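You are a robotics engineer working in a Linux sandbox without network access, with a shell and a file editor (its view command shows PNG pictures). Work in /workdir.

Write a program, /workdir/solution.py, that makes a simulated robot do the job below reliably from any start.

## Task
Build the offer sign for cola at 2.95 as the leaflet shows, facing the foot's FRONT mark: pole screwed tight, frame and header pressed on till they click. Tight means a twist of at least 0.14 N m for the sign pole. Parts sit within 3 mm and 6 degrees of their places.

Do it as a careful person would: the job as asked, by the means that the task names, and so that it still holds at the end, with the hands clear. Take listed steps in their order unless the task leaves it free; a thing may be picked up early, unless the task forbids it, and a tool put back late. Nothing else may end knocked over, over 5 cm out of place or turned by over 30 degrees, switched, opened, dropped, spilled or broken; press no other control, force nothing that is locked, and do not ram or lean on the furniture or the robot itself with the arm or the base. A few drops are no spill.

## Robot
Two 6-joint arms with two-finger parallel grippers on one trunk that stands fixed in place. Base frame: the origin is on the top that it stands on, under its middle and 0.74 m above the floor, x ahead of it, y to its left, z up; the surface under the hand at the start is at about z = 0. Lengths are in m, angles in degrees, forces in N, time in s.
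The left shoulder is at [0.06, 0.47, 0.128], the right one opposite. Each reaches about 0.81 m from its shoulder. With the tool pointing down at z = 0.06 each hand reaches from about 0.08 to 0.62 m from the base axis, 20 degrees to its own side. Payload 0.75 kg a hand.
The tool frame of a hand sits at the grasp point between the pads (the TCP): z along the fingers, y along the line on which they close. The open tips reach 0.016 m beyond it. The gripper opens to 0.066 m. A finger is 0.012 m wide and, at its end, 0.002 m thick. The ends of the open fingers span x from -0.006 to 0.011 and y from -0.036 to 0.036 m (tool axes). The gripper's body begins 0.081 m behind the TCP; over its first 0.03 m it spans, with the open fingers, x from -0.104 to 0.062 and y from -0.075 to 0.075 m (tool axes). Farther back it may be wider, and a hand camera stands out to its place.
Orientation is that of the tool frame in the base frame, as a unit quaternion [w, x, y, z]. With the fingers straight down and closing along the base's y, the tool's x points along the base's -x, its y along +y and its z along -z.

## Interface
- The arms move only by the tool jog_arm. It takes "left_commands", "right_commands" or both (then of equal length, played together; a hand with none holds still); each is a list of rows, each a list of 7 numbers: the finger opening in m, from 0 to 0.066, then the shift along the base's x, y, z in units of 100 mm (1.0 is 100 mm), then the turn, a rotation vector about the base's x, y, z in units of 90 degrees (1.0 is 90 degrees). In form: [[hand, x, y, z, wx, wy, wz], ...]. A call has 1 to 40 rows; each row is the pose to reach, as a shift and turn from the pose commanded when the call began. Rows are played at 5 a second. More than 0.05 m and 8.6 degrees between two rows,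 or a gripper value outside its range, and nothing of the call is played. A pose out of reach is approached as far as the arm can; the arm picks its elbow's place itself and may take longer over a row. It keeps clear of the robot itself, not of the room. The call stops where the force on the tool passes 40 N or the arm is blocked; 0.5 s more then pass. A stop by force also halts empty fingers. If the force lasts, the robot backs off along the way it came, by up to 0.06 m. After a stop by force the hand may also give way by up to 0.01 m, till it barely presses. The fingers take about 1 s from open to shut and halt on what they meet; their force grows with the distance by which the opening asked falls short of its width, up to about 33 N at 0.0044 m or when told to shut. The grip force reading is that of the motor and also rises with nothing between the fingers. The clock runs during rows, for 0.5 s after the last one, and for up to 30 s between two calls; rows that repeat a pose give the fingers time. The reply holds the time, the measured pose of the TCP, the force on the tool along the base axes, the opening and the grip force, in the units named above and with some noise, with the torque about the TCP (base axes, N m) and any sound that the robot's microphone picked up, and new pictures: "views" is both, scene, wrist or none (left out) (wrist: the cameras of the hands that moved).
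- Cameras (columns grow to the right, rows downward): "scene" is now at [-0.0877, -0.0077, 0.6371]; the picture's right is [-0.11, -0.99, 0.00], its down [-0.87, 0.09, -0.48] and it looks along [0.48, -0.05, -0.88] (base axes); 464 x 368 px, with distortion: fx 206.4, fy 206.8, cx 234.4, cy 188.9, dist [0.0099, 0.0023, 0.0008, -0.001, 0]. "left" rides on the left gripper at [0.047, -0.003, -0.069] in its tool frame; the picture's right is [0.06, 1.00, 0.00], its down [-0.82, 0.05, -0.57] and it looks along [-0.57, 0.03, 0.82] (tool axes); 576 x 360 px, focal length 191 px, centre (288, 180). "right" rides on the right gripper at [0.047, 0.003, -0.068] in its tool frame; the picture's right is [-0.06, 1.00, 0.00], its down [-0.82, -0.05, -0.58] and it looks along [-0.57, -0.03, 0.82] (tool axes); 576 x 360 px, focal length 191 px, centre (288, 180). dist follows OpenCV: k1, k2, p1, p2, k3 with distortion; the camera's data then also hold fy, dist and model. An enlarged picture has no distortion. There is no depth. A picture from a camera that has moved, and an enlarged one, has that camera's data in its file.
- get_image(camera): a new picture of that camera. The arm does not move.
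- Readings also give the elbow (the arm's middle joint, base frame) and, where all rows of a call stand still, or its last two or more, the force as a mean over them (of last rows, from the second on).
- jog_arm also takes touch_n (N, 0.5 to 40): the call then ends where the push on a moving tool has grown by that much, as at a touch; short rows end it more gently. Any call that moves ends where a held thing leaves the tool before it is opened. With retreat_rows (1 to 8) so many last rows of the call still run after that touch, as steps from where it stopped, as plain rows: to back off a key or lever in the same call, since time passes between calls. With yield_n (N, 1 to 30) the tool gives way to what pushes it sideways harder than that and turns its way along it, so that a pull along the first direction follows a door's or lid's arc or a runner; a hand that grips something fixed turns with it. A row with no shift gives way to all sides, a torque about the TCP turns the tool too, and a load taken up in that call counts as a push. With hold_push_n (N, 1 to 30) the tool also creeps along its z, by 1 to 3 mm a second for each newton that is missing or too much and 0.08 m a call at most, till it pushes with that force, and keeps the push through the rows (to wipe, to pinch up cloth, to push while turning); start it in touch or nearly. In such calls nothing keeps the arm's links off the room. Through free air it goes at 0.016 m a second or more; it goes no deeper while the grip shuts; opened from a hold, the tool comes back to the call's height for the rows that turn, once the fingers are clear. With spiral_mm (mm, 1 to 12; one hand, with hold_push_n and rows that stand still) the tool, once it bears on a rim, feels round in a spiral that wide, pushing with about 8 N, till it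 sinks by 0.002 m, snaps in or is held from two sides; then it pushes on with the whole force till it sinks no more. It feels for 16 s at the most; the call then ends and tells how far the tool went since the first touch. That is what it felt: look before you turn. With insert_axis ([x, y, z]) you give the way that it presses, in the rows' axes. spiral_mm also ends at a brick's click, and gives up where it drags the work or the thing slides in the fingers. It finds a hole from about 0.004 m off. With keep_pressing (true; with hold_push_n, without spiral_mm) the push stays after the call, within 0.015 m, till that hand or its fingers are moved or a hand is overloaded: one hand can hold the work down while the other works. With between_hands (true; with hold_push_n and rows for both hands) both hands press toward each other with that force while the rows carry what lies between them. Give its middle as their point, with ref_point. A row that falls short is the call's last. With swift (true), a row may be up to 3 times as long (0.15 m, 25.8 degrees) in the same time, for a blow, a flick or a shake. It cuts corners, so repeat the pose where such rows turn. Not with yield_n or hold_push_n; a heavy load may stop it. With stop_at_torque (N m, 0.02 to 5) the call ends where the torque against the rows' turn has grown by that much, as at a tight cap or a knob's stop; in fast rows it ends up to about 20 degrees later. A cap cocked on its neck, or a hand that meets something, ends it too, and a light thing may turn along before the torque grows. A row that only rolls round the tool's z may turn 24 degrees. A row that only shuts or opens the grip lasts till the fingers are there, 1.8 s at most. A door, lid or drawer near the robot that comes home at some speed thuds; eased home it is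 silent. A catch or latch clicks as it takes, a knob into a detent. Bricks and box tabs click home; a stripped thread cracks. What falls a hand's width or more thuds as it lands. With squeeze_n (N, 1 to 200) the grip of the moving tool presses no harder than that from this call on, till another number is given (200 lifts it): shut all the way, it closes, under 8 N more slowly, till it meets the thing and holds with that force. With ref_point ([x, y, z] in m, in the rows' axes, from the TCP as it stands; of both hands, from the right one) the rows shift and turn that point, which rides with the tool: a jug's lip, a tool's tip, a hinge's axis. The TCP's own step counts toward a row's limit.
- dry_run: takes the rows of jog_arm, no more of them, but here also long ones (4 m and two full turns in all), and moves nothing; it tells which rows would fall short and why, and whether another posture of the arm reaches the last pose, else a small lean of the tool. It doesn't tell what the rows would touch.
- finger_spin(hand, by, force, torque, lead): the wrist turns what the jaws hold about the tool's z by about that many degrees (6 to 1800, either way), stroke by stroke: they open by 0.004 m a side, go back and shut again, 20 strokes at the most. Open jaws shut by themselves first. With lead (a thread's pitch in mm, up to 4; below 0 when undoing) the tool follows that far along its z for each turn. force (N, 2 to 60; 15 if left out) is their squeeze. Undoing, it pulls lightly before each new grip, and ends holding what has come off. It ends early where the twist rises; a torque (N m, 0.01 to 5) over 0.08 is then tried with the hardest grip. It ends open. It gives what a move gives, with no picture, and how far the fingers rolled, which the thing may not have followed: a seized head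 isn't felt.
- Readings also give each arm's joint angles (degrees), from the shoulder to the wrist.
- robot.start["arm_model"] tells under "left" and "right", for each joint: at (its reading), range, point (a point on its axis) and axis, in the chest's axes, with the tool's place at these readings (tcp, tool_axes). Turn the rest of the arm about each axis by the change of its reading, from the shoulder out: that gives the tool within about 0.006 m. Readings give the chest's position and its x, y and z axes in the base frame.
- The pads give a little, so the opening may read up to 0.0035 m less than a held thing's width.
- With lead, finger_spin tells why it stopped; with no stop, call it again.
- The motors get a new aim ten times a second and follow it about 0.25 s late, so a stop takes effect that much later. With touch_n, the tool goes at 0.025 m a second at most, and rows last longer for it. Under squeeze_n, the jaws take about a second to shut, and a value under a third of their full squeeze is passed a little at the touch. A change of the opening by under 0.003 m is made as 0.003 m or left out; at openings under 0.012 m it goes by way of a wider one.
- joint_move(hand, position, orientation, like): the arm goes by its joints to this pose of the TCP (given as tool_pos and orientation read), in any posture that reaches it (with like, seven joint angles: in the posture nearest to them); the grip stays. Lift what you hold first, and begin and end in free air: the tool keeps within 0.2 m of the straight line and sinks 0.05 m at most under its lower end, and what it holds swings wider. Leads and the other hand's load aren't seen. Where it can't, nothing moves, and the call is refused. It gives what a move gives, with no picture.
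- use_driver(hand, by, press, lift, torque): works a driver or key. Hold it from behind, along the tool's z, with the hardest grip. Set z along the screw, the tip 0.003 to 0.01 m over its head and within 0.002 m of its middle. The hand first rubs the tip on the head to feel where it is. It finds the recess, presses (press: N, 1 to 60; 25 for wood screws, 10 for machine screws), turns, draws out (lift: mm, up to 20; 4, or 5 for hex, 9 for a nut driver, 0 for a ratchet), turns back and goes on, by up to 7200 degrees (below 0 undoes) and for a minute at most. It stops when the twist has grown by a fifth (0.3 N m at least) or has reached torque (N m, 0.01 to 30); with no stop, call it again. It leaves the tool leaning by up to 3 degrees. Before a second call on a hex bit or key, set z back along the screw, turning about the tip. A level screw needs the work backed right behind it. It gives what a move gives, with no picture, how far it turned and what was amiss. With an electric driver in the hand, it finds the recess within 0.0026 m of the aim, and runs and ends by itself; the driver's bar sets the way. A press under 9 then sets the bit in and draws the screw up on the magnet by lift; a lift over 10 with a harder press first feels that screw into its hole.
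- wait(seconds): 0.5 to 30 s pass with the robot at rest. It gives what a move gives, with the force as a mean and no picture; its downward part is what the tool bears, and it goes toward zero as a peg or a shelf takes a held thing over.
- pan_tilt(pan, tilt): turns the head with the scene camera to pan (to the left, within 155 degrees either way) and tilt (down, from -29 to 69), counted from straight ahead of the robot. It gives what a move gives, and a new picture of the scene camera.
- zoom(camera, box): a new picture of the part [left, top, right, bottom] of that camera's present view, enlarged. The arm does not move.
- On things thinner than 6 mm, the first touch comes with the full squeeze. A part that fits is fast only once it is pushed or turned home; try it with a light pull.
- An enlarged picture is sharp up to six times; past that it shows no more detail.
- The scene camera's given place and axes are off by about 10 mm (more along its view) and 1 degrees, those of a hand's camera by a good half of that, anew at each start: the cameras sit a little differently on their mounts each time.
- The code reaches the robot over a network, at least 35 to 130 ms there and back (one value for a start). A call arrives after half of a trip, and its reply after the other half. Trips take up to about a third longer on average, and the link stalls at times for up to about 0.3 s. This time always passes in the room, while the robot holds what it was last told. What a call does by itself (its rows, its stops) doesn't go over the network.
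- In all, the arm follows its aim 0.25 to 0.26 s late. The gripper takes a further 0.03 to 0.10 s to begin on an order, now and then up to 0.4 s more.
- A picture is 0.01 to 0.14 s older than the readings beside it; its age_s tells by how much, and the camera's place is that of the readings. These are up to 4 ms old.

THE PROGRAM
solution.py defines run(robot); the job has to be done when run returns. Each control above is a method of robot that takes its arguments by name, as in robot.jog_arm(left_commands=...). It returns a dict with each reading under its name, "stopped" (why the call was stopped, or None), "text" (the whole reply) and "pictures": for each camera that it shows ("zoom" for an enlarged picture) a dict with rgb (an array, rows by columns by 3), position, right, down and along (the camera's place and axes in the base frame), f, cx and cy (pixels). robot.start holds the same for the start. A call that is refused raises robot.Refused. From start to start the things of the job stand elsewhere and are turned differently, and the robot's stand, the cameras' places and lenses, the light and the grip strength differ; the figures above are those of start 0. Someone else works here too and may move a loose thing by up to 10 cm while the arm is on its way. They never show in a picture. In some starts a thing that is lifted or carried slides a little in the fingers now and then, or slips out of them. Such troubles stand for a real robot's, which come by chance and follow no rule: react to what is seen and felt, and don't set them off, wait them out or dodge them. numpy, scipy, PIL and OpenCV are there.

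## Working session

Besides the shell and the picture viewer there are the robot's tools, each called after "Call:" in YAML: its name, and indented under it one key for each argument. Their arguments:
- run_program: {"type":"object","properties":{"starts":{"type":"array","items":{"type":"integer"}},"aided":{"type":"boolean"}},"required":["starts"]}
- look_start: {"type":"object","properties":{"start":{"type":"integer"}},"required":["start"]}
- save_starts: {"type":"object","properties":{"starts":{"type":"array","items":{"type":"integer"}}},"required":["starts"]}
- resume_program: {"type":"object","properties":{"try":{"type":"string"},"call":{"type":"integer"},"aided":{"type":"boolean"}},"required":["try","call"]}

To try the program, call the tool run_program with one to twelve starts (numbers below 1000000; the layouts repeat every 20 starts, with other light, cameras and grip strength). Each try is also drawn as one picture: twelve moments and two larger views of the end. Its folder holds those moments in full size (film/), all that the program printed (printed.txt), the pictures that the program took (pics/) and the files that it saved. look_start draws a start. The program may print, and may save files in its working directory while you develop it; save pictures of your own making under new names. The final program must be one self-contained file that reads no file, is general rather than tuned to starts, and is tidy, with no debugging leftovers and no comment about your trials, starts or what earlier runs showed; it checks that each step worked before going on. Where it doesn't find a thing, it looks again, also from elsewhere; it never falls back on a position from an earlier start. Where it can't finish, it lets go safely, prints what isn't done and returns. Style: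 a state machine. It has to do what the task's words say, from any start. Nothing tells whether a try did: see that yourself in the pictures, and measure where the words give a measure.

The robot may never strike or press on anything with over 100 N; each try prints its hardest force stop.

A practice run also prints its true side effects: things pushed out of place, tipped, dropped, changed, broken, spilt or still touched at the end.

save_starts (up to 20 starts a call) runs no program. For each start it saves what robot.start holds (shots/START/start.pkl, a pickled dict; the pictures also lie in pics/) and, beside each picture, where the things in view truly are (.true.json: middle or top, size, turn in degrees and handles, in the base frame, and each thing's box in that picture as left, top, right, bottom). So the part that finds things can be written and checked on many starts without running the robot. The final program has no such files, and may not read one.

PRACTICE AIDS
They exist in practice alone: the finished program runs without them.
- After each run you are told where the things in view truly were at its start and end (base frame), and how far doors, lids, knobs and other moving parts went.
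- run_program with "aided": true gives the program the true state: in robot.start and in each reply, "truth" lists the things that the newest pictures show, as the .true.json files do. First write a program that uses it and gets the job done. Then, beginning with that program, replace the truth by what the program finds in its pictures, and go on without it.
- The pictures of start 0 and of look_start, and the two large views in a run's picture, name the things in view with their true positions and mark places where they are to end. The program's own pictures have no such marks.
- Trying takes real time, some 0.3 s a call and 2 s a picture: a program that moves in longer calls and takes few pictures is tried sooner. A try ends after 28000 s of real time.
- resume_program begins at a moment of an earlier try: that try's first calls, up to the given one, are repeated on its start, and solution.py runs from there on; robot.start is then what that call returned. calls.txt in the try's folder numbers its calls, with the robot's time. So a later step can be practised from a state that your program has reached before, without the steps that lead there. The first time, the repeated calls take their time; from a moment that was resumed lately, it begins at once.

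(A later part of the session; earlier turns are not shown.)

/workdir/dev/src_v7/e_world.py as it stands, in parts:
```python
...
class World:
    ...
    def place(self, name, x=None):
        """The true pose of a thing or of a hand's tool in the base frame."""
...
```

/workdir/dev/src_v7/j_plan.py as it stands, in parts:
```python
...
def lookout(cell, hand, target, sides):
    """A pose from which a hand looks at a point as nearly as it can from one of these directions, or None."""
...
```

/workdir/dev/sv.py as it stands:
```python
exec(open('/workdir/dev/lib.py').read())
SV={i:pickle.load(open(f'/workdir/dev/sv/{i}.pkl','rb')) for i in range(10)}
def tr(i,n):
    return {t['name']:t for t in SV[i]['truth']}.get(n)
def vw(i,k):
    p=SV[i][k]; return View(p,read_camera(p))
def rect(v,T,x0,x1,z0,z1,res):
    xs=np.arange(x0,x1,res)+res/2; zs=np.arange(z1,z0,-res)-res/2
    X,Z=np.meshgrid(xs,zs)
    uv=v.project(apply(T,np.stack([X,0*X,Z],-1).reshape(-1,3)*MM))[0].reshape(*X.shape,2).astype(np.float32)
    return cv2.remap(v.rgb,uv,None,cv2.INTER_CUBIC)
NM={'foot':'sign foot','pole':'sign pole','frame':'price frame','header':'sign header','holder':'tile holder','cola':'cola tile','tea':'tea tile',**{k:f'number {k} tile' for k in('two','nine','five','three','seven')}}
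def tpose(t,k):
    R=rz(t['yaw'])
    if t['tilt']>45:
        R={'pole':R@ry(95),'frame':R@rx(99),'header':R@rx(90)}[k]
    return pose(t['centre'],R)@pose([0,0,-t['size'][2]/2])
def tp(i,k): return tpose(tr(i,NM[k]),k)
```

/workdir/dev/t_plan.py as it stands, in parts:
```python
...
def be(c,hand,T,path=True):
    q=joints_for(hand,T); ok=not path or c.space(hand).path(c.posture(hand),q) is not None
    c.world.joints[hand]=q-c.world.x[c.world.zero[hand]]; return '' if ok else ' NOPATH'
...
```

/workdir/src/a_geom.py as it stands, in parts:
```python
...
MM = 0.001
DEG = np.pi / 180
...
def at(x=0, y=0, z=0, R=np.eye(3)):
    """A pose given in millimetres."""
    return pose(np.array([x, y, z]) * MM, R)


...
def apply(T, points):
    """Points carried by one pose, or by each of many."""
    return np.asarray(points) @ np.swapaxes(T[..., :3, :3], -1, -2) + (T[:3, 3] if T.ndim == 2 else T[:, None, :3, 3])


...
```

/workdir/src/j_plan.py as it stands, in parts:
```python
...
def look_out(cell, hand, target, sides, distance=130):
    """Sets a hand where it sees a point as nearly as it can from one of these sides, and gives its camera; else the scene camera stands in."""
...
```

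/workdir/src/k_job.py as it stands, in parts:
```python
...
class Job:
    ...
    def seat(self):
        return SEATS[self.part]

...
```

```bash
cd /workdir; cat src/k_job.py
```

```text
# ---------------------------------------------------------------- the job

SETBACKS, REPEATS = 12, 5
SEARCH = ((0, 0), (0, 0), (0, 1), (0, -1), (1, 0), (-1, 0))
GRIP_SLACK = spread(2.5, 0.3, 3, 0.6, 3, 0.6)
SLIDE = spread(1, 0.05, 1, 0.15, 2, 0.15)
NUDGE = spread(1, 1, 0, 0, 0, 0.7)
ALIGNED = spread(0.6, 0.5, 3, 0.7, 0.7, 0.5)
TIGHT = 0.24


class Job:
    """The state machine: each state is a method that gives the name of the next one."""

    def __init__(self, robot):
        self.cell = Cell(robot)
        self.world, self.finder = self.cell.world, Survey(self.cell)
        self.todo, self.unknown = list(SEATS), ["leaflet", "foot", "holder", "frame", "header", "tiles", "pole"]
        self.step, self.watcher, self.setbacks, self.amiss, self.unread = None, "scene", [], False, False

    def run(self, state="calibrate"):
        while state != "done":
            try:
                state = getattr(self, state)()
            except (Trouble, self.cell.robot.Refused) as trouble:
                print(f"Setback in {state}: {trouble}.")
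                self.setbacks.append(trouble)
                if state in ("give_up", "finish"):
                    state = {"give_up": "finish", "finish": "done"}[state]
                else:
                    repeats = [*map(str, self.setbacks)].count(str(trouble))
                    state = "recover" if len(self.setbacks) < SETBACKS and repeats < REPEATS else "give_up"
        print("Not done: " + ", ".join(self.todo) + "." if self.todo else "The sign is built.")

    @property
    def part(self):
        return self.todo[0]

    @property
    def seat(self):
        return SEATS[self.part]

    # States

    def calibrate(self):
        for hand in HANDS:
            self.cell.find_fingers(hand)
        return "survey"

    def survey(self):
        while self.unknown:
            if not self.finder.find(self.unknown[0]) and self.unknown[0] not in self.world.things:
                raise Trouble(f"no camera shows the {self.unknown[0]}")
            self.unknown.pop(0)
        return "choose"

    def choose(self):
        if not self.todo:
            return "finish"
        if self.is_on() and self.part == "pole":
            return "screw"
        if self.is_on() and not self.amiss:
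            return "check"
        self.step = Planner(self.cell, self.part).next_step(self.unread)
        if self.step.state == "pick":
            self.finder.remember(self.part)
        if self.step.state != "hand_over":
            self.cell.park(OTHER[self.step.hand])
        return self.step.state

    def pick(self):
        cell, world, name = self.cell, self.world, self.part
        _, hand, grasp, _ = self.step
        planned = world.place(name)
        cell.grip(hand, grasp.opening)
        cell.travel(hand, planned @ grasp.T @ at(z=-90))
        root, stuck = world.lineage(name)[-1], self.is_on() and self.seat.clicks
        if root != name:
            world.doubt(root, 5 * NUDGE)
            self.see(hand, root, name)
        elif not self.finder.confirm(hand, name):
            raise Missing(name)
        self.unread = name in TILES and root == name and not cell.reads(hand, name)
        if (np.abs(offset(world.place(name), planned)) > spread(30, 30, 30, 15, 15, 15)).any():
            raise Trouble(f"the {name} lies otherwise than it seemed")
        self.take_hold(hand, grasp)
        if stuck:
            self.step = self.step._replace(T=self.seat.T)
            return "press"
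        cell.line(hand, at(z=55) @ world.place(hand))
        self.in_hand(hand)
        return "choose"

    def hand_over(self):
        cell, world = self.cell, self.world
        _, taker, grasp, T = self.step
        giver = OTHER[taker]
        cell.park(taker)
        cell.travel(giver, T @ inv(world.relative(self.part)))
        self.in_hand(giver)
        if self.part in TILES:
            tile = world.place(self.part)
            camera = look_out(cell, taker, apply(tile, 33 * MM * Z), [-tile[:3, 1]] + [tile[:3, 1]] * (not self.unread))
            self.see(camera, self.part)
            if self.unread and not cell.reads(camera, self.part):
                raise Trouble(f"the print of the {self.part} does not show")
            self.unread = False
            if np.abs(offset(world.place(self.part), tile)[3:]).max() > 25 * DEG:
                return "choose"
        cell.grip(taker, grasp.opening)
        cell.travel(taker, world.place(self.part) @ grasp.T @ at(z=-90))
        self.see(taker, self.part)
        self.take_hold(taker, grasp)
        self.let_go(giver)
        self.in_hand(taker)
        return "choose"

    def mount(self):
        cell, world, name, seat, hand = self.cell, self.world, self.part, self.seat, self.step.hand
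        cell.travel(hand, self.over_seat(seat.entry + 45))
        self.post_watcher()
        world.doubt("foot", 5 * NUDGE)
        self.watch()
        self.come_over_seat(seat.entry + 32, (seat.berth, 0))
        for aside in SEARCH:
            self.line_up(aside)
            T, cell.clicked = self.over_seat(0, aside), False
            cell.push(hand, at(z=max(seat.entry - 11, 0)) @ T, -6 * seat.clicks * Z)
            self.touched()
            if cell.clicked or self.has_entered():
                return "press"
            cell.line(hand, at(z=seat.entry + 15) @ T)
        raise Trouble(f"the {name} does not enter its place")

    def press(self):
        """Takes the part to the bottom of its seat, presses it home, squares it and lets go."""
        cell, world, name, seat, hand = self.cell, self.world, self.part, self.seat, self.step.hand
        T, square = self.over_seat(0), self.home() @ inv(world.relative(name))
        if not cell.clicked:
            cell.line(hand, T, 0.005)
        for force in range(12, 48, 5) if seat.clicks else [3]:
            if not cell.clicked and cell.readings[hand + "_force"][2] < 35:
                cell.push(hand, T, -force * Z)
        if seat.clicks and not cell.clicked:
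            raise Trouble(f"the {name} does not click")
        world.put(name, SHAPES[name], seat.parent, self.step.T, spread(0.5, 0.5, 2, 0.5, 0.5, 1))
        self.touched(3 if self.amiss else 1)
        self.amiss = False
        cell.line(hand, square, 0.005)
        self.let_go(hand)
        return "choose"

    def screw(self):
        cell, world = self.cell, self.world
        hand, first, last = screwing(cell)
        self.step, self.watcher = self.step._replace(hand=hand, T=at(z=18)), "scene"
        cell.park(OTHER[hand])
        cell.grip(hand, 0.056)
        cell.travel(hand, round_collar(hand, world.place("foot"), first) @ at(z=-90))
        self.see(hand, "foot")
        cell.line(hand, round_collar(hand, world.place("foot"), first) @ at(z=-20))
        turned, snug = 0, False
        while turned < 6 * 360:
            self.see(hand, "foot")
            T = round_collar(hand, world.place("foot"), first)
            cell.arrive(hand, T, T @ at(z=-20), spread(1, 1, 2, 1, 1, 10))
            if cell.grip(hand, 0, squeeze_n=200 if snug else 20) < 0.024:
                raise Missing("pole")
            stopped = cell.roll(hand, 45, 1.5, stop_at_torque=TIGHT) if snug else cell.roll(hand, last - first, 12, stop_at_torque=0.14)
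            angle = cell.posture(hand)[5] / DEG - first
            cell.grip(hand, 0.056, squeeze_n=200)
            world.doubt("foot", 2 * NUDGE)
            if snug and stopped:
                world.put("pole", SHAPES["pole"], "foot", self.step.T, spread(0.1, 0.1, 2, 0.2, 0.2, 1))
                cell.line(hand, T @ at(z=-75))
                return "check"
            cell.roll(hand, -angle, 22)
            turned, snug = turned + max(angle, 45), stopped
        raise Trouble("the pole does not come tight")

    def check(self):
        self.post_watcher()
        self.watch()
        self.amiss = (np.abs(self.misplacement(self.home())) > spread(2.5, 2.5, 2, 4, 4, 4)).any()
        if self.amiss:
            raise Trouble(f"the {self.part} does not sit in its place")
        self.todo.pop(0)
        self.watcher, self.setbacks, self.cell.clicked = "scene", [], False
        return "choose"

    def recover(self):
        """Backs off, and notes what has to be looked for again."""
        cell, world, trouble = self.cell, self.world, self.setbacks[-1]
        self.watcher = "scene"
        for hand in sorted(HANDS, key=lambda hand: len(world.carried(hand))):
            for name in world.carried(hand):
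                if not cell.holds(hand):
                    self.lose(name)
            if not world.carried(hand) and cell.opening[hand] == 0:
                cell.grip(hand, cell.width(hand) + 0.02, squeeze_n=200)
            cell.withdraw(hand)
        if isinstance(trouble, Missing) and trouble.name in world.things:
            root = world.lineage(trouble.name)[-1]
            again = len(self.setbacks) > 1 and str(self.setbacks[-2]) == str(trouble)
            if root == "foot":
                self.touched(10)
            if root in HANDS:
                world.doubt(trouble.name, SLIP)
            elif trouble.name == self.part and (again or trouble.name in self.finder.fallen):
                self.lose(trouble.name)
            else:
                self.unknown.append(root)
        return "survey"

    def give_up(self):
        """Sets down on the table what a hand still holds."""
        cell, world = self.cell, self.world
        for hand in HANDS:
            cell.withdraw(hand)
            for name in world.carried(hand):
                T = free_place(cell, hand)
                cell.travel(hand, at(z=60) @ T)
                cell.line(hand, T, 0.005)
                world.hand_to(name, None, GRIP_SLACK)
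                self.let_go(hand)
        return "finish"

    def finish(self):
        for hand in HANDS:
            self.cell.park(hand)
        return "done"

    # Taking and letting go

    def see(self, camera, *names):
        found = self.cell.sight(camera, names)
        for name in names:
            if name not in found:
                raise Missing(name)

    def lose(self, name):
        """Notes that a part may have fallen. Should it turn up in its seat, it has yet to be pressed home."""
        self.finder.lose(name)
        self.amiss = SEATS[name].clicks
        self.unknown.append(name)

    def feel(self, hand):
        """Checks that the part is still held; it may have slid in the fingers."""
        if not self.cell.holds(hand):
            raise Trouble(f"the {self.part} has left the hand")
        self.world.doubt(self.part, SLIDE)

    def in_hand(self, hand):
        self.feel(hand)
        self.cell.sight(hand, [self.part])

    def take_hold(self, hand, grasp):
        """Brings the fingers round the part, looking at it on the way, and shuts them."""
        cell, world, name = self.cell, self.world, self.part
        tolerance = spread(1.5, 1, 2, 1, 1.5, 1.5)
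        cell.line(hand, world.place(name) @ grasp.T @ at(z=-45))
        cell.correct(hand, world.place(name) @ grasp.T @ at(z=-45), 0.5)
        for _ in range(4):
            if not cell.sight(hand, [name]) and world.things[name].parent not in HANDS:
                raise Missing(name)
            T = world.place(name) @ grasp.T
            if cell.is_at(hand, T @ at(z=-16), 1.3 * tolerance):
                break
            cell.arrive(hand, T @ at(z=-16), T @ at(z=-45), tolerance)
        if grasp.opening > grasp.width:
            cell.line(hand, T, 0.005)
        else:
            self.straddle(hand, T)
        cell.grasp[hand] = grasp
        aside = offset(inv(world.place(hand)) @ T, np.eye(4)) * [1, 0, 1, 0, 1, 0]
        cell.grip(hand, 0)
        if not cell.holds(hand):
            raise Missing(name)
        world.put(name, SHAPES[name], hand, moved(np.eye(4), aside) @ inv(grasp.T), GRIP_SLACK)
        self.finder.fallen.pop(name, None)

    def straddle(self, hand, T):
        """Gets the fingers round a lying tile as wide as they open: one pushes it along, and the other comes down just past it."""
        down = self.world.place(self.part)[:3, 1] * np.sign(self.world.place(self.part)[:3, 1] @ T[:3, 2])
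        tip = pose(apply(T, np.array([2, 33, 16]) * MM), np.c_[np.cross(T[:3, 1], down), T[:3, 1], down])
        for aside, depth, lean in ((5, -12, 8), (5, 0, 8), (-4, 0, 8), (-8, 1, -1)):
            self.cell.line(hand, tip @ at(0, aside, depth, rx(lean)) @ inv(tip) @ T, 0.002)

    def let_go(self, hand):
        """Opens the fingers and draws them back till they are clear."""
        cell = self.cell
        cell.grip(hand, cell.grasp[hand].width + 0.02)
        near, far = (self.world.place(hand) @ at(z=-back) for back in (45, 72))
        tight = cell.space(hand).clearance(joints_for(hand, near))[0] < 0.01
        cell.line(hand, far if tight and ease(joints_for(hand, far)) > 0 else near)

    # Bringing a part to its seat

    def post_watcher(self):
        """Has the other hand look at the seat from the side."""
        if self.watcher == "scene":
            T, hand = self.world.place(self.seat.parent) @ self.step.T, self.step.hand
            across = self.world.place(hand)[:3, 1] if self.part == "pole" else T[:3, 1]
            self.watcher = look_out(self.cell, OTHER[hand], apply(T, self.seat.entry * MM * Z), [across, -across])

    def watch(self):
        """Looks at the part and at what it goes on, from the working hand and from the side."""
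        world, seat, hand = self.world, self.seat, self.step.hand
        if world.carried(hand):
            self.feel(hand)
        names = [*reversed(world.lineage(seat.parent)), self.part]
        zone = np.array(list(itertools.product((-seat.reach, seat.reach), (-10, 10), (seat.entry - 10, seat.entry + 20)))) * MM
        missing = [seat.parent, self.part]
        for camera in dict.fromkeys((hand, self.watcher, "scene")):
            if missing or camera == self.watcher:
                found = self.cell.sight(camera, names, apply(world.place(seat.parent) @ self.step.T, zone))
                missing = [name for name in missing if name not in found or (name in TILES and camera == hand)]
        if missing:
            raise Missing(missing[0])

    def touched(self, hardness=1):
        """The foot may have shifted, and the frame turned on the pole."""
        self.world.doubt("foot", NUDGE)
        if "frame" in self.world.riders("foot"):
            self.world.doubt("frame", hardness * spread(0, 0, 0, 0, 0, 0.7))

    def is_on(self):
        return self.world.things[self.part].parent == self.seat.parent

    def home(self):
        """Where the part belongs. The header goes by the foot, so that it brings the frame square."""
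        parent = self.world.place("foot") @ SEATS["frame"].T if self.part == "header" else self.world.place(self.seat.parent)
        return parent @ self.step.T

    def misplacement(self, T):
        """How far the part is from a pose, in the axes of that pose."""
        return offset(inv(T) @ self.world.place(self.part), np.eye(4))

    def has_entered(self):
        self.watch()
        error = self.misplacement(self.world.place(self.seat.parent) @ self.step.T)
        return error[2] < (self.seat.entry - 5) * MM and np.abs(error[:2]).max() < 3 * MM

    def over_seat(self, height, aside=(0, 0)):
        """The tool's pose at which the held part is so many millimetres over its place and aside."""
        return self.world.place(self.seat.parent) @ at(*aside, height) @ self.step.T @ inv(self.world.relative(self.part))

    def come_over_seat(self, height, aside=(0, 0)):
        cell, hand = self.cell, self.step.hand
        if rate(cell, hand, [self.over_seat(0)], cell.width(hand), cell.solids()) == np.inf:
            raise Trouble(f"the {self.part} cannot be put in as it is held")
        way = self.over_seat(height + 23, (self.seat.berth, 0))
        cell.arrive(hand, self.over_seat(height, aside), way, ALIGNED, self.world.relative(self.part))

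    def line_up(self, aside):
        """Brings the part just over its place, till the cameras agree that it is there."""
        height = self.seat.entry + 7
        self.come_over_seat(height, aside)
        for _ in range(4):
            self.watch()
            near = self.cell.is_at(self.step.hand, self.over_seat(height, aside), 3 * ALIGNED, self.world.relative(self.part))
            self.come_over_seat(height, aside)
            if near:
                break


def run(robot):
    Job(robot).run()
```

```bash
cd /workdir; cat dev/dbg.py; echo ------; cat dev/x_drop.py; echo ------; cat dev/mk.py; echo -----; cat dev/t_plan.py; echo -----; cat dev/off.py; echo ----; cat dev/dsum.sh; echo; cat dev/sum.py
```

```text
# ---- development harness
import pickle, time, base64, zlib, io
from PIL import Image
np.set_printoptions(precision=1, suppress=True, linewidth=200)
SHOW = np.array([1e3] * 3 + [1 / DEG] * 3)
LOG = []; TRUTH = {}; OFFSET = [0]; CELL = []
def N(): return len(LOG) + OFFSET[0]
def draw(view, shape, T):
    im = (255 * (view.rgb / 255.) ** 0.7).astype(np.uint8).copy()
    im[view.mask == 0] = im[view.mask == 0] * 0.7
    pts, uv, depth, n, l, kind = view.outline(shape, T, 1.5 * MM)
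    for (u, v), k in zip(uv, kind):
        cv2.circle(im, (int(u * 16), int(v * 16)), 10, [(0, 255, 255), (0, 0, 255), (0, 255, 0), (255, 0, 255)][k], -1, cv2.LINE_AA, 4)
    return im
_locate = locate; LAST = []; USED = []
def locate(views, shape, E, cov):
    fit = _locate(views, shape, E, cov); LAST.append([views, shape, E, cov, fit]); del LAST[:-10]; return fit
_learn = World.learn
def learn(self, name, J, cov, fit, b): USED.append(fit); return _learn(self, name, J, cov, fit, b)
World.learn = learn
_absorb = Cell.absorb
def absorb(self, camera, name, views, least):
    LAST.clear(); USED.clear(); r = _absorb(self, camera, name, views, least); slid = [l[4] for l in LAST].index(USED[0]) if USED else 0
    views, shape, E, cov, fit = LAST[slid]; e = offset(fit.T, E); n = N()
    print(f'    #{n} {camera} sees {name}: q {fit.quality:.2f} off', e * SHOW, 'chi %.0f' % (e @ np.linalg.solve(cov, e)), ('SLID%d from q %.2f' % (slid, LAST[0][4].quality) if slid else '') if r else 'REJECTED')
    Image.fromarray(np.hstack([draw(v, shape, fit.T) for v in views])).save(f'fit_{n:03d}_{camera}_{name.replace(" ", "_")}.jpg', quality=85)
    key = {id(s): k for k, s in SHAPES.items()}
    pickle.dump((camera, name, [(v.rgb, v.f, v.centre, v.T, v.mask) for v in views], [(key.get(id(s)), U) for s, U in views[0].blockers], E, cov, fit.T), open(f'fit_{n:03d}_{name}.pkl', 'wb'))
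    return r
Cell.absorb = absorb
_adopt = Survey.adopt
def adopt(self, camera, name, options, least, former):
    if options:
        b = max(options, key=score); T = b.found; c = SHAPES[name].corners.mean(0)
        o = [p.score for p in options if np.linalg.norm(apply(p.found, c) - apply(T, c)) > .015]
        f = [p.score for p in options if np.linalg.norm(apply(p.found, c) - apply(T, c)) <= .015 and (p.found[:3, 2] @ T[:3, 2] < .9 if name == 'pole' else np.abs(offset(p.found, T)[3:]).max() > .35)]
        print(f'    #{N()} examined {name} by {camera}: best {b.score:.2f} flipped {max(f, default=0):.2f} elsewhere {max(o, default=0):.2f} on {b.parent} mid', apply(T, c) * 1e3, 'z', T[:3, 2], 'y', T[:3, 1], 'cpu %.0f' % time.process_time())
        if name in self.fallen:
            views = list({id(p.view): p.view for p in options}.values())
            Image.fromarray(np.hstack([draw(v, SHAPES[name], max((p for p in options if p.view is v), key=score).found) for v in views])).save(f'rum_{N():03d}_{camera}_{name}.jpg', quality=85)
            pickle.dump([(v.rgb, v.f, v.centre, v.T, v.mask) for v in views], open(f'rum_{N():03d}_{name}.pkl', 'wb'))
    return _adopt(self, camera, name, options, least, former)
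Survey.adopt = adopt
_changes = Changes.__init__
def changes(self, view, before, corners):
    _changes(self, view, before, corners); im = view.rgb.copy(); im[self.map > 0] = im[self.map > 0] * [1, .4, 1]
    Image.fromarray(np.hstack([before['rgb'], view.rgb, im])).save(f'chg_{N():03d}.png')
    pickle.dump(((view.rgb, view.f, view.centre, view.T, view.mask), before, corners), open(f'chg_{N():03d}.pkl', 'wb'))
    print(f'    #{N()} changes at', *[np.r_[m[:2], r] * 1e3 for m, r in self.spots()])
Changes.__init__ = changes
_reads = Cell.reads
def reads(self, camera, name):
    T = self.world.place(name); r = _reads(self, camera, name)
    print(f'    #{N()} {camera} reads {name}: {r} turned', (offset(self.world.place(name), T) * SHOW)[3:]); return r
Cell.reads = reads
_call = Cell.call
def _logged(self, control, **k):
    r = _call(self, control, **k); LOG.append(control)
    for t in r.get('truth', []): TRUTH[t['name']] = t
    extra = [l for l in r['text'].split('\n') if not l.startswith(('t:', 'left_', 'right_', 'chest', 'head', 'left joints', 'right joints')) and 'times; it has' not in l]
    extra = [l for l in extra if l != 'taken' and l != r['stopped'] and not l.startswith('stops so far')]
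    if extra or r['stopped']: print(f'    #{N()} {control} t={r.get("t")} stopped={r["stopped"]} | ' + ' | '.join(extra)[:300])
    return r
Cell.call = _logged
_arrive = Cell.arrive
def arrive(self, hand, T, way, tol, point=np.eye(4)):
    errs = []; go = self.go
    def g(*a):
        go(*a); errs.append(offset(inv(T @ point) @ self.world.place(hand) @ point, np.eye(4)) * SHOW)
    self.go = g
    try: _arrive(self, hand, T, way, tol, point)
    finally: del self.go
    print(f'    #{N()} arrive {hand}:', *[e[:3] for e in errs[:-1]], errs[-1])
Cell.arrive = arrive
_push = Cell.push
def push(self, hand, T, force):
    r = _push(self, hand, T, force)
    print(f'    #{N()} push {force[2]:.0f}: off', offset(self.world.place(hand), T) * SHOW, 'F', self.readings[hand + '_force']); return r
Cell.push = push
_grip = Cell.grip
def grip(self, hand, opening, **k):
    r = _grip(self, hand, opening, **k)
    if opening == 0: print(f'    #{N()} {hand} shut on {r * 1e3:.1f} force', self.readings[hand + '_finger_force'])
    return r
Cell.grip = grip
_roll = Cell.roll
def roll(self, hand, angle, step, **k):
    q = self.world.joints[hand][5]; r = _roll(self, hand, angle, step, **k)
    if k: print(f'    #{N()} rolled {(self.world.joints[hand][5] - q) / DEG:.0f} torque', self.readings[hand + '_torque'], 'width', self.width(hand))
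    return r
Cell.roll = roll
_is_at = Cell.is_at
def is_at(self, hand, T, tol, point=np.eye(4)):
    import sys
    r = _is_at(self, hand, T, tol, point)
    if sys._getframe(1).f_code.co_name in ('line_up', 'take_hold'): print('      there?', r, offset(inv(T @ point) @ self.world.place(hand) @ point, np.eye(4)) * SHOW)
    return r
Cell.is_at = is_at
_watch = Job.watch
def watch(self):
    _watch(self); w = self.world
    if self.part == 'header' or self.part == 'cola': print('      frame on foot', offset(w.relative('frame'), SEATS['frame'].T) * SHOW)
    print(f'    #{N()} MISPLACED', self.misplacement(w.place(self.seat.parent) @ self.step.T) * SHOW, 'in hand' if w.carried(self.step.hand) else '', offset(w.relative(self.part), w.things[self.part].reference) * SHOW)
Job.watch = watch
def freeze(job):
    c, w = job.cell, job.world
    d = {k: v for k, v in c.__dict__.items() if k not in ('robot', 'world', 'grasp', 'lens', 'readings')}
    d['readings'] = {k: v for k, v in c.readings.items() if k.startswith(('left', 'right', 't')) and k != 'truth'}
    step = job.step and (job.step.state, job.step.hand, tuple(job.step.grasp), job.step.T)
    return dict(cell=d, lens={k: v | {'rgb': v['rgb'].shape} for k, v in c.lens.items()}, grasp={k: tuple(g) for k, g in c.grasp.items()},
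                world={k: v for k, v in w.__dict__.items() if k != 'things'}, things={n: (t.parent, t.reference, t.index) for n, t in w.things.items() if n in SHAPES},
                job={k: v for k, v in job.__dict__.items() if k not in ('cell', 'world', 'finder', 'step', 'setbacks')}, step=step, calls=N(), finder=(job.finder.fallen, job.finder.slots), before=job.finder.before)
def thaw(robot, st):
    job = Job.__new__(Job); c = job.cell = Cell.__new__(Cell); w = job.world = c.world = World(); c.robot = robot
    c.__dict__.update(st['cell']); w.__dict__.update(st['world']); job.__dict__.update(st['job']); job.setbacks = [Trouble('resumed')] * (st['state'] == 'recover'); job.__dict__.setdefault('amiss', False); c.__dict__.setdefault('drag', {h: np.zeros(6) for h in HANDS}); job.finder = Survey(c)
    c.lens = {k: v | {'rgb': np.full(v['rgb'], 128)} for k, v in st['lens'].items()}; c.grasp = {k: Grasp(*g) for k, g in st['grasp'].items()}
    w.things = {n: Thing(SHAPES[n], *t) for n, t in st['things'].items()}
    job.__dict__.setdefault('unread', False); job.finder.fallen, job.finder.slots = st.get('finder', ({}, {n: w.things[n].reference if n in w.things and w.things[n].parent == 'holder' else at(*{'cola': (-40, 55), 'two': (52, 0), 'nine': (30, -55), 'five': (-52, 0)}.get(n, (0, 0)), 10) for n in TILES}))
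    job.finder.before = st.get('before')
    s = st['step']; job.step = s and Step(s[0], s[1], Grasp(*s[2]), s[3]); OFFSET[0] = st['calls']
    return job
def _wrap(name):
    f = getattr(Job, name)
    def g(self):
        tag = self.todo[0] if self.todo else ''
        if name != 'choose':
            s = self.step; more = ''
            if name in ('pick', 'hand_over', 'mount'): more = f'{s.hand} pad {apply(s.grasp.T, [.002, 0, .008]) * 1e3} z {s.grasp.T[:3, 2]} x {s.grasp.T[:3, 0]} open {s.grasp.opening * 1e3:.0f}'
            print(f'== {name} {tag} #{N()} t={self.cell.readings["t"]} cpu={time.process_time():.0f}', more)
        pickle.dump(freeze(self) | dict(state=name), open(f'state_{N():03d}_{name}_{tag}.pkl', 'wb'))
        if (name, tag) == STOP: return 'done'
        return f(self)
    setattr(Job, name, g)
for _n in ('survey', 'choose', 'pick', 'hand_over', 'mount', 'press', 'screw', 'check', 'recover', 'give_up', 'finish'): _wrap(_n)
STOP = None; BLOB = None
def run(robot):
    if BLOB:
        st = pickle.loads(zlib.decompress(base64.b64decode(BLOB))); thaw(robot, st).run(st['state'])
    else: Job(robot).run()
------
# drops parts on purpose
import zlib as _z
PLAN = dict(pole=2, frame=1, cola=1, two=1, nine=1, five=1, header=1)
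D = dict(rng=None, left=None, done={}, busy=False)
_job_init = Job.take_hold
def take_hold(self, hand, grasp):
    _job_init(self, hand, grasp)
    if D['rng'] is None: D['rng'] = np.random.default_rng(_z.crc32(np.round(self.world.place('foot'), 4).tobytes()))
    n = self.part
    if D['left'] is None and D['done'].get(n, 0) < PLAN.get(n, 0):
        r = D['rng']; D['left'] = int([r.integers(3, 7), r.integers(8, 50), r.integers(50, 120)][r.integers(3)]); print('    ARMED', n, D['left'])
Job.take_hold = take_hold
_press = Job.press
def press(self):
    D['left'] = None; return _press(self)
Job.press = press
_play = Cell.play
def play(self, hand, poses, **k):
    load = self.world.carried(hand)
    if D['left'] is None or D['busy'] or not load or self.opening[hand] != 0: return _play(self, hand, poses, **k)
    if len(poses) < D['left']:
        D['left'] -= len(poses); return _play(self, hand, poses, **k)
    n, D['left'], D['busy'] = D['left'], None, True
    try:
        r = _play(self, hand, poses[:n], **k)
        if r['stopped']: return r
        D['done'][load[0]] = D['done'].get(load[0], 0) + 1
        print(f'    #{N()} DROP {load[0]} from', apply(self.world.place(load[0]), SHAPES[load[0]].corners.mean(0)) * 1e3)
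        self.opening[hand] = min(self.grasp[hand].width + 0.012, 0.066); _play(self, hand, [self.command[hand]] * 4)
        self.opening[hand] = 0; r = _play(self, hand, [self.command[hand]] * 3)
    finally: D['busy'] = False
    return r | dict(stopped='dropped')
Cell.play = play
NAMES = dict(pole='sign pole', frame='price frame', header='sign header', cola='cola tile', two='number two tile', nine='number nine tile', five='number five tile')
_find = Survey.find
def find(self, name):
    r = _find(self, name); t = TRUTH.get(NAMES.get(name))
    if t and name in self.fallen: print(f'    #{N()} TRUTH {name}', np.array(t['centre']) * 1e3, 'yaw', t['yaw'], 'tilt', t['tilt'], 'found' if r else 'NOT FOUND')
    return r
Survey.find = find
_give_up = Job.give_up
def give_up(self):
    r = _give_up(self)
    if self.part in TILES:
        print('SKIPPED', self.part); n = self.todo.pop(0); self.setbacks, self.unknown, self.unread, self.watcher, D['left'] = [], [], False, 'scene', None
        return 'choose'
    return r
Job.give_up = give_up
_straddle = Job.straddle
def straddle(self, hand, T):
    line = self.cell.line
    def l(h, U, pace):
        line(h, U, pace); print(f'    #{N()} straddle off', offset(inv(U) @ self.world.place(h), np.eye(4)) * SHOW, 'F', self.cell.readings[h + '_force'])
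        p = self.cell.call('get_image', camera=h)['pictures'][h]['rgb']; Image.fromarray(p).save(f'str_{N():03d}.jpg')
    self.cell.line = l
    try: _straddle(self, hand, T)
    finally: del self.cell.line
Job.straddle = straddle
------
"""mk.py [state.pkl] [extra.py] [state:part to stop at]: builds solution.py from src with the harness"""
import sys,glob,pickle,base64,zlib
s=''.join(open(f).read() for f in sorted(glob.glob('/workdir/src/[a-y]_*.py')))
if 'final' not in sys.argv:
    s+=open('/workdir/dev/dbg.py').read()
    for a in sys.argv[1:]:
        if a.endswith('.pkl'):
            raw=open(a,'rb').read(); s+='BLOB=%r\n'%base64.b64encode(zlib.compress(raw)).decode(); print('resume at call',pickle.loads(raw)['calls'])
        elif a.endswith('.py'): s+=open(a).read()
        else: s+='STOP=%r\n'%(tuple(a.split(':')),)
open('/workdir/solution.py','w').write(s); compile(s,'solution.py','exec')
-----
exec(open('/workdir/dev/t_survey.py').read().replace("if __name__=='__main__':","if 0:"))
def desc(g):
    p=apply(g.T,[.002,0,.008])*1e3; z=g.T[:3,2]; return f"{p[0]:.0f},{p[1]:.0f},{p[2]:.0f}/{np.arccos(-z[2])/DEG:.0f}"
def be(c,hand,T,path=True):
    q=joints_for(hand,T); ok=not path or c.space(hand).path(c.posture(hand),q) is not None
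    c.world.joints[hand]=q-c.world.x[c.world.zero[hand]]; return '' if ok else ' NOPATH'
for i in map(int,sys.argv[1:]):
    c=restored(i); w=c.world; print('==',i,end=' ')
    for name,seat in SEATS.items():
        t0=time.time(); out=[]
        try:
            while True:
                P=Planner(c,name); s=P.next_step(); o=OTHER[s.hand]
                if s.state!='hand_over': out.append(be(c,o,PARKED[o]))
                c.readings[s.hand+'_width']=s.grasp.opening
                if s.state=='mount':
                    c.readings[s.hand+'_width']=s.grasp.width; c.readings[o+'_width']=.066
                    T=w.place(seat.parent)@s.T@s.grasp.T
                    out.append('M q3=%.0f e%.0f'%(joints_for(s.hand,T)[2]/DEG,ease(joints_for(s.hand,T)))+be(c,s.hand,at(z=seat.entry+40)@T))
                    L=lookout(c,o,apply(w.place(seat.parent)@s.T,seat.entry*MM*Z),[T[:3,1],-T[:3,1]])
                    out.append('NOLOOK' if L is None else 'L%.0f'%(np.arccos(abs(L[:3,2]@T[:3,1]))/DEG)+be(c,o,L))
                    be(c,s.hand,T@at(z=-45),False); c.readings[s.hand+'_width']=s.grasp.width+.02; break
                out.append(f'{s.state} {s.hand[0]} {desc(s.grasp)}')
                if s.state=='hand_over': out.append(be(c,s.hand,PARKED[s.hand])+be(c,o,s.T@inv(w.relative(name))))
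                G=w.place(name)@s.grasp.T; out.append(be(c,s.hand,G@at(z=-90)))
                be(c,s.hand,at(z=50)@G if s.state=='pick' else G,False); c.readings[s.hand+'_width']=s.grasp.width
                if s.state=='hand_over': be(c,o,w.place(o)@at(z=-45),False); c.readings[o+'_width']=c.grasp[o].width+.02
                c.grasp[s.hand]=s.grasp; w.put(name,SHAPES[name],s.hand,inv(s.grasp.T),spread(1,1,1,1,1,1))
        except Trouble as e: out.append('FAILED')
        w.put(name,SHAPES[name],seat.parent,seat.T,spread(1,1,1,1,1,1))
        print(name,' '.join(filter(None,out)).replace('hand_over','HO').replace('pick ',''),end='; ' if name!='header' else '\n',flush=True)
-----
"""offline access to saved states"""
exec(open('/workdir/dev/lib.py').read())
_d=open('/workdir/dev/dbg.py').read(); OFFSET=[0]
exec(_d[_d.index('def thaw'):_d.index('def _wrap')])
def load(run,n,what=''):
    return thaw(None,pickle.load(open(sorted(glob.glob(f'/workdir/runs/{run}*/state_{n:03d}_{what}*.pkl'))[0],'rb')))
----
#!/bin/bash
dev/log.sh $1 1 100000 ${2:-170} | grep -E "DROP|TRUTH|examined|Setback|SKIPPED|== (pick|hand_over|mount|check|give_up)|shut on|reads|Not done|built|straddle|heard: thud" | grep -v "Setback in mount: the .* arm was stopped" | sed 's/ cpu=[0-9]*//; s/ t=[0-9.]*//' | sed -n "${3:-1},${4:-1000}p"

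"""sum.py RUNPATTERN...: the notable events of runs"""
import re,sys,glob
for pat in sys.argv[1:]:
  for f in sorted(glob.glob(f'/workdir/runs/{pat}*/printed.txt')):
    out=[];arr=[];L=open(f).read().split('\n')
    for l in L:
        l=re.sub(r'\s+',' ',l).replace('. ',' ').replace('.]',']').replace('[ ','[').replace('-0 ','0 ').strip()
        m=re.match(r'== (\w+) (\w*) ?#(\d+) t=(\S+) cpu=\d+ ?(\w*)',l)
        if m:
            if m[1]=='pick' : out.append(f'\n {m[2]}#{m[3]}{m[5][0]}')
            elif m[1]=='hand_over': out.append('HO')
            elif m[1] in('recover','give_up'): out.append(m[1].upper()+'#'+m[3])
            elif m[1]=='finish': out.append('t='+m[4])
            continue
        m=re.match(r'#(\d+) (\w+) sees (\w+): q (\S+) off (\[.*?\]) chi (\d+) ?(.*)',l)
        if m and ('SLID' in m[7] or (int(m[6])>20 and 'REJ' not in m[7])): out.append(f'<#{m[1]} {m[2][0]}:{m[3]} q{m[4]} {m[5]} {m[7]}>')
        m=re.match(r'#(\d+) push (-?\d+): off \[(\S+) (\S+) (\S+) .*F \[(.*)\]',l)
        if m: out.append(f'p{m[2]}:z{m[5]}/{float(m[6].split(",")[2]):.0f}N')
        m=re.match(r'#(\d+) arrive',l)
        if m: arr.append(l.count('['))
        if 'Setback' in l or 'Not done' in l or 'built' in l or 'Error' in l: out.append('{'+l+'}')
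        if 'heard' in l: out.append(l.split('heard: ')[1])
        if 'stopped=stopped' in l and 'torque' not in l: out.append('{'+l[:110]+'}')
    print('=====',f.split('/')[-2],'arrivals',len(arr),'tries',sum(arr),'of 7:',arr.count(7),' '.join(out))
```

```bash
cd /workdir; cat dev/t_survey.py | head -80; cat dev/lib.py; cat dev/t_rum.py
```

```text
exec(open('/workdir/dev/sv.py').read())
class Fake:
    def __init__(s,i):
        s.d=SV[i]; st=pickle.load(open(f'/workdir/shots/{i}/start.pkl','rb')); s.start={**st,**s.d['readings'],'pictures':st['pictures']}; s.n=0
    def zoom(s,camera,box):
        s.n+=1
        L=s.start['pictures']['scene']; f=L['f']*464/(box[2]-box[0]); cx=(L['cx']-box[0])*f/L['f']; cy=(L['cy']-box[1])*f/L['f']
        U,V=np.meshgrid(np.arange(464)+.5,np.arange(368)+.5); x,y=(U-cx)/f,(V-cy)/f
        out=np.zeros((368,464,3),np.uint8)
        for p in sorted((s.d[k] for k in('raw','area','far','foot','pole','frame','header','holder') if k in s.d),key=lambda p:p['f']):
            if p['f']>1.6*f: continue
            uv=np.float32(np.dstack([x*p['f']+p['cx']-.5,y*p['f']+p['cy']-.5])); ok=(uv>=0).all(2)&(uv[...,0]<463)&(uv[...,1]<367)
            if ok.mean()>.6 or p is s.d['raw']: out[ok]=cv2.remap(p['rgb'],uv,None,cv2.INTER_CUBIC,borderMode=cv2.BORDER_REPLICATE)[ok]
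        return dict(pictures=dict(zoom={**L,'rgb':out,'f':f,'cx':cx,'cy':cy}))
    def pan_tilt(s,**k): raise Trouble('pan')
_ev=evidence; EV=[]
def evidence(view,name,fit):
    e=_ev(view,name,fit); EV.append((e,fit.quality,fit.T)); return e
if __name__=='__main__':
  for i in map(int,sys.argv[1:]):
    c=Cell(Fake(i)); s=Survey(c); t0=time.time(); print('== start',i)
    for n in('leaflet','foot','holder','frame','header','tiles','pole'):
        EV.clear(); t1=time.time()
        try: s.find(n) or (_ for _ in ()).throw(Trouble())
        except Trouble as e: print('  ',n,'FAILED',[round(e[0],2) for e in EV]); continue
        if n=='tiles': print('   tiles',[(k,*(c.world.relative(k)[:2,3]*1e3).round().astype(int).tolist()) for k in('cola','two','nine','five')]); continue
        if n=='leaflet':
            t=tr(i,n); T=pose([*t['centre'][:2],0],rz(t['yaw']))@at(0,-96.5) if t else np.eye(4)
        else: T=tp(i,n)
        E=c.world.place(n); e=offset(E,T)*SHOW
        if n=='pole': e[3:]=np.cross(T[:3,2],E[:3,2])/DEG; e[3]+=0 if T[:3,2]@E[:3,2]>0 else 180
        other=[x[0] for x in EV if (np.abs(offset(x[2],E)[3:]).max()>20*DEG if n!='pole' else x[2][:3,2]@E[:3,2]<.9)]
        print('  ',n,e.round(0),'best %.2f q %.2f next %.2f'%(*max([x[:2] for x in EV],default=(0,0)),max(other,default=0)),'n',len(EV),'%.1fs'%(time.time()-t1))
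    pickle.dump((c.world.x,c.world.P,{k:(t.parent,t.reference,t.index) for k,t in c.world.things.items()}),open(f'/workdir/dev/found_{i}.pkl','wb'))
def restored(i):
    c=Cell(Fake(i)); x,P,th=pickle.load(open(f'/workdir/dev/found_{i}.pkl','rb')); w=c.world; w.x,w.P=x,P
    for k,(p,r,ix) in th.items(): w.things[k]=Thing(SHAPES[k],p,r,ix); w.slots[k]=ix
    return c
import glob,pickle,sys,time
for f in sorted(glob.glob('/workdir/src/[a-y]_*.py')): exec(compile(open(f).read(),f,'exec'))
from PIL import Image
np.set_printoptions(precision=3,suppress=True,linewidth=200)
def q2R(q): return Rotation.from_quat([*q[1:],q[0]]).as_matrix()
def sheet(ims,cols=3,out='/workdir/pics/m.png'):
    h=max(i.shape[0] for i in ims);w=max(i.shape[1] for i in ims)
    W=np.zeros((h*((len(ims)+cols-1)//cols),w*cols,3),np.uint8)
    for k,i in enumerate(ims): W[k//cols*h:k//cols*h+i.shape[0],k%cols*w:k%cols*w+i.shape[1]]=i
    Image.fromarray(W).save(out)
def gam(im,g=0.6): return (255*(im/255.)**g).astype(np.uint8)
SHOW = np.array([1e3] * 3 + [1 / DEG] * 3)
SH=SHAPES
def loadfit(run,n,name=''):
    cam,name,vs,bl,E,cov,T=pickle.load(open(glob.glob(f'/workdir/runs/{run}*/fit_{n:03d}*{name}.pkl')[0],'rb'))
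    V=[]
    for rgb,f,c,Tc,mask in vs:
        v=View(dict(rgb=rgb,f=f,cx=c[0]+.5,cy=c[1]+.5),Tc,[(SH[k],U) for k,U in bl if k in SH]);v.mask=mask;V.append(v)
    return V,bl,E,cov,T
def draw(view,items,scale=1,box=None,g=.7):
    im=cv2.resize(gam(view.rgb,g),None,fx=scale,fy=scale,interpolation=cv2.INTER_CUBIC)
    for shape,T in items:
        pts,uv,depth,n,l,kind=view.outline(shape,T,MM)
        for (u,v),k in zip((uv+.5)*scale-.5,kind): cv2.circle(im,(int(u*16),int(v*16)),14,[(0,255,255),(0,0,255),(0,255,0),(255,0,255)][k],-1,cv2.LINE_AA,4)
    return im if box is None else im[box[1]*scale:box[3]*scale,box[0]*scale:box[2]*scale]
"""t_rum.py run:state:chg:rum:k:x,y,reach ...  offline test of the search for fallen parts"""
import sys,time,os
exec(open('/workdir/dev/off.py').read())
np.set_printoptions(precision=2,suppress=True,linewidth=200)
CASES={
 'nine':('036_start112',646,647,669,2,(365,155),(377,157,2)),
 'nineL':('036_start112',646,647,680,0,(365,155),(377,157,2)),
 'five':('036_start112',719,720,734,0,(310,-140),(296,-137,33)),
 'fiveR':('036_start112',719,720,782,0,(310,-140),(296,-137,33)),
 'fiveRh':('036_start112',719,720,782,1,(135,-200),None),
 'fiveh':('036_start112',719,720,734,1,(150,-280),None),
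 'two':('036_start114',488,489,506,2,(210,-300,90),(180,-360,33)),
 'two0':('036_start114',488,489,506,0,(210,-220,70),None),
 'five2':('036_start114',742,743,759,1,(310,-80,70),(320,-40,33)),
 'five2h':('036_start114',742,743,759,0,(200,20,60),None),
 'frame':('036_start112',318,319,331,0,(130,40,50),(107,43,89)),
 'pole1':('036_start112',52,53,55,-1,(215,90),(221,88,13)),
 'pole2':('036_start112',118,119,120,0,(250,-55),(244,-49,26)),
 'cola':('036_start112',508,509,510,0,(160,100),(161,104,10)),
 'cola2':('036_start114',347,348,369,None,(355,-125),(348,-124,2)),
}
def pic(v): return dict(rgb=v[0],f=v[1],cx=v[2][0]+.5,cy=v[2][1]+.5)
ims=[]
for key in sys.argv[1:] or CASES:
    run,st,chg,rum,k,spot,truth=CASES[key]
    job=load(run,st,'survey'); c,w,F=job.cell,job.world,job.finder; name=job.part
    v,before,corners=pickle.load(open(f'/workdir/runs/{run}/chg_{chg:03d}.pkl','rb'))
    F.changes=Changes(c.view('scene',pic(v),name),before,corners)
    vs=pickle.load(open(f'/workdir/runs/{run}/rum_{rum:03d}_{name}.pkl','rb')); mid=np.array([*spot[:2],15])*MM; reach=spot[2]*MM if len(spot)>2 else .035
    if k is None: k=np.argmin([np.linalg.norm(View(pic(v),v[3]).project(mid)[0]-[232,184]) for v in vs])
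    v=vs[k]; t=time.process_time()
    if v[0].shape[0]==360:
        c.nominal['scene']=v[3]@inv(moved(np.eye(4),w.x[w.mount['scene']])); w.P[w.mount['scene']]*=.2; w.P[:,w.mount['scene']]*=.2
        _v=c.view
        def view(*a,**kw):
            r=_v(*a,**kw); r.mask=v[4].copy(); return r
        c.view=view
    O=F.ways('scene',name,pic(v),mid,reach,None); b=max(O,key=score); cc=SHAPES[name].corners.mean(0)
    print(key,'best %.2f'%b.score,b.parent,'mid',(apply(b.found,cc)*1e3).round(),'z',b.found[:3,2],'y',b.found[:3,1],'truth',truth,'all',np.array([o.score for o in O]),'%.0fs'%(time.process_time()-t))
    if '-s' in os.environ.get('O',''): print('   spots',*[(np.r_[m[:2],r]*1e3).round() for m,r in F.changes.spots()])
    im=np.zeros((380,576,3),np.uint8); d=draw(b.view,[(SHAPES[name],b.found)],g=1); im[:d.shape[0],:d.shape[1]]=d; cv2.putText(im,f'{key} {b.score:.2f}',(5,20),0,.7,(255,0,255),2); ims.append(cv2.resize(im,None,fx=.65,fy=.65,interpolation=cv2.INTER_AREA))
while len(ims)%4: ims.append(0*ims[0])
from PIL import Image
Image.fromarray(np.vstack([np.hstack(ims[i:i+4]) for i in range(0,len(ims),4)])).save('/workdir/pics/m.png')
```

View /workdir/start0/pics/000_scene.png

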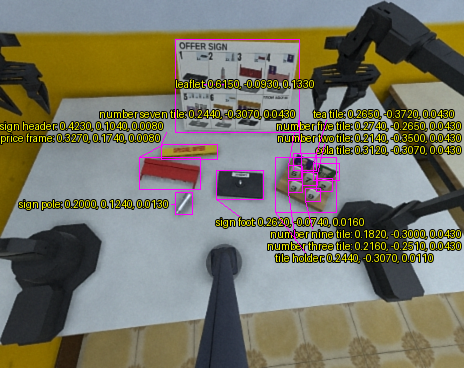

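```bash
cd /workdir; export OMP_NUM_THREADS=1 OPENBLAS_NUM_THREADS=1
python3 - <<'E'
s=open('dev/t_plan.py').read()
old=s[s.index("                    L=lookout("):s.index("                    be(c,s.hand,T@at(z=-45),False)")]
new="""                    c.grip=lambda h,o_: None; c.travel=lambda h,U: be(c,h,U,False)
                    L=look_out(c,o,apply(w.place(seat.parent)@s.T,seat.entry*MM*Z),[T[:3,1],-T[:3,1]])
                    out.append('NOLOOK' if L=='scene' else 'L%.0f'%(np.arccos(abs(w.place(o)[:3,2]@T[:3,1]))/DEG))
"""
s=s.replace(old,new).replace("except Trouble as e: out.append('FAILED')","except Trouble as e: out.append('FAILED')\n        out.append('%.0fs'%(time.time()-t0))")
open('dev/t_plan.py','w').write(s)
E
(timeout 550 python3 dev/t_plan.py 0 1 2 3 4 5 6 7 8 9 > /tmp/p0.txt 2>&1 &) ; timeout 550 python3 dev/t_plan.py 10 11 12 13 14 15 16 17 18 19 > /tmp/p1.txt 2>&1; sleep 5; cat /tmp/p0.txt /tmp/p1.txt
```

```text
== 0 pole l 0,0,44/60 M q3=97 e28 L40 3s; frame l 65,14,9/90 HO r 0,0,14/10 M q3=95 e53 L36 2s; Traceback (most recent call last):
  File "/workdir/dev/t_plan.py", line 8, in <module>
    c=restored(i); w=c.world; print('==',i,end=' ')
  File "<string>", line 36, in restored
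  File "<string>", line 4, in __init__
KeyError: 10
```

```bash
cd /workdir; cat dev/sv.py | head -30; ls dev/sv; ls -la dev/found_*; ps aux | grep t_plan | head -3; cat /tmp/p0.txt
```

```text
exec(open('/workdir/dev/lib.py').read())
SV={i:pickle.load(open(f'/workdir/dev/sv/{i}.pkl','rb')) for i in range(10)}
def tr(i,n):
    return {t['name']:t for t in SV[i]['truth']}.get(n)
def vw(i,k):
    p=SV[i][k]; return View(p,read_camera(p))
def rect(v,T,x0,x1,z0,z1,res):
    xs=np.arange(x0,x1,res)+res/2; zs=np.arange(z1,z0,-res)-res/2
    X,Z=np.meshgrid(xs,zs)
    uv=v.project(apply(T,np.stack([X,0*X,Z],-1).reshape(-1,3)*MM))[0].reshape(*X.shape,2).astype(np.float32)
    return cv2.remap(v.rgb,uv,None,cv2.INTER_CUBIC)
NM={'foot':'sign foot','pole':'sign pole','frame':'price frame','header':'sign header','holder':'tile holder','cola':'cola tile','tea':'tea tile',**{k:f'number {k} tile' for k in('two','nine','five','three','seven')}}
def tpose(t,k):
    R=rz(t['yaw'])
    if t['tilt']>45:
        R={'pole':R@ry(95),'frame':R@rx(99),'header':R@rx(90)}[k]
    return pose(t['centre'],R)@pose([0,0,-t['size'][2]/2])
def tp(i,k): return tpose(tr(i,NM[k]),k)
0.pkl
1.pkl
2.pkl
3.pkl
4.pkl
5.pkl
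6.pkl
7.pkl
8.pkl
9.pkl
-rw-r--r-- 1 agent agent 97650 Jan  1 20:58 dev/found_0.pkl
-rw-r--r-- 1 agent agent 97650 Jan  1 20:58 dev/found_1.pkl
-rw-r--r-- 1 agent agent 97650 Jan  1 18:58 dev/found_10.pkl
-rw-r--r-- 1 agent agent 97650 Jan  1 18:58 dev/found_11.pkl
-rw-r--r-- 1 agent agent 97650 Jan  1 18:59 dev/found_12.pkl
-rw-r--r-- 1 agent agent 97650 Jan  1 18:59 dev/found_13.pkl
-rw-r--r-- 1 agent agent 97650 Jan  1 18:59 dev/found_14.pkl
-rw-r--r-- 1 agent agent 97650 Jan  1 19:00 dev/found_15.pkl
-rw-r--r-- 1 agent agent 97650 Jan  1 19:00 dev/found_16.pkl
-rw-r--r-- 1 agent agent 97650 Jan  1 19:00 dev/found_17.pkl
-rw-r--r-- 1 agent agent 97650 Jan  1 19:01 dev/found_18.pkl
-rw-r--r-- 1 agent agent 97650 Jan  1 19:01 dev/found_19.pkl
-rw-r--r-- 1 agent agent 97650 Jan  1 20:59 dev/found_2.pkl
-rw-r--r-- 1 agent agent 97650 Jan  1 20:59 dev/found_3.pkl
-rw-r--r-- 1 agent agent 97650 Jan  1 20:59 dev/found_4.pkl
-rw-r--r-- 1 agent agent 97650 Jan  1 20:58 dev/found_5.pkl
-rw-r--r-- 1 agent agent 97650 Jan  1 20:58 dev/found_6.pkl
-rw-r--r-- 1 agent agent 97650 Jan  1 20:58 dev/found_7.pkl
-rw-r--r-- 1 agent agent 97650 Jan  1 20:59 dev/found_8.pkl
-rw-r--r-- 1 agent agent 97650 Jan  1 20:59 dev/found_9.pkl
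agent    10475  0.0  0.0   7696  3220 ?        S    01:40   0:00 timeout 550 python3 dev/t_plan.py 0 1 2 3 4 5 6 7 8 9
agent    10500  0.0  0.0   4320  2664 ?        S    01:40   0:00 grep t_plan
== 0 pole l 0,0,44/60 M q3=97 e28 L40 3s; frame l 65,14,9/90 HO r 0,0,14/10 M q3=95 e53 L36 2s; cola r 0,0,60/0 M q3=93 e14 L45 2s; two r 0,0,60/15 M q3=94 e16 L40 1s; nine r 0,0,60/0 M q3=65 e10 L28 2s; 
```

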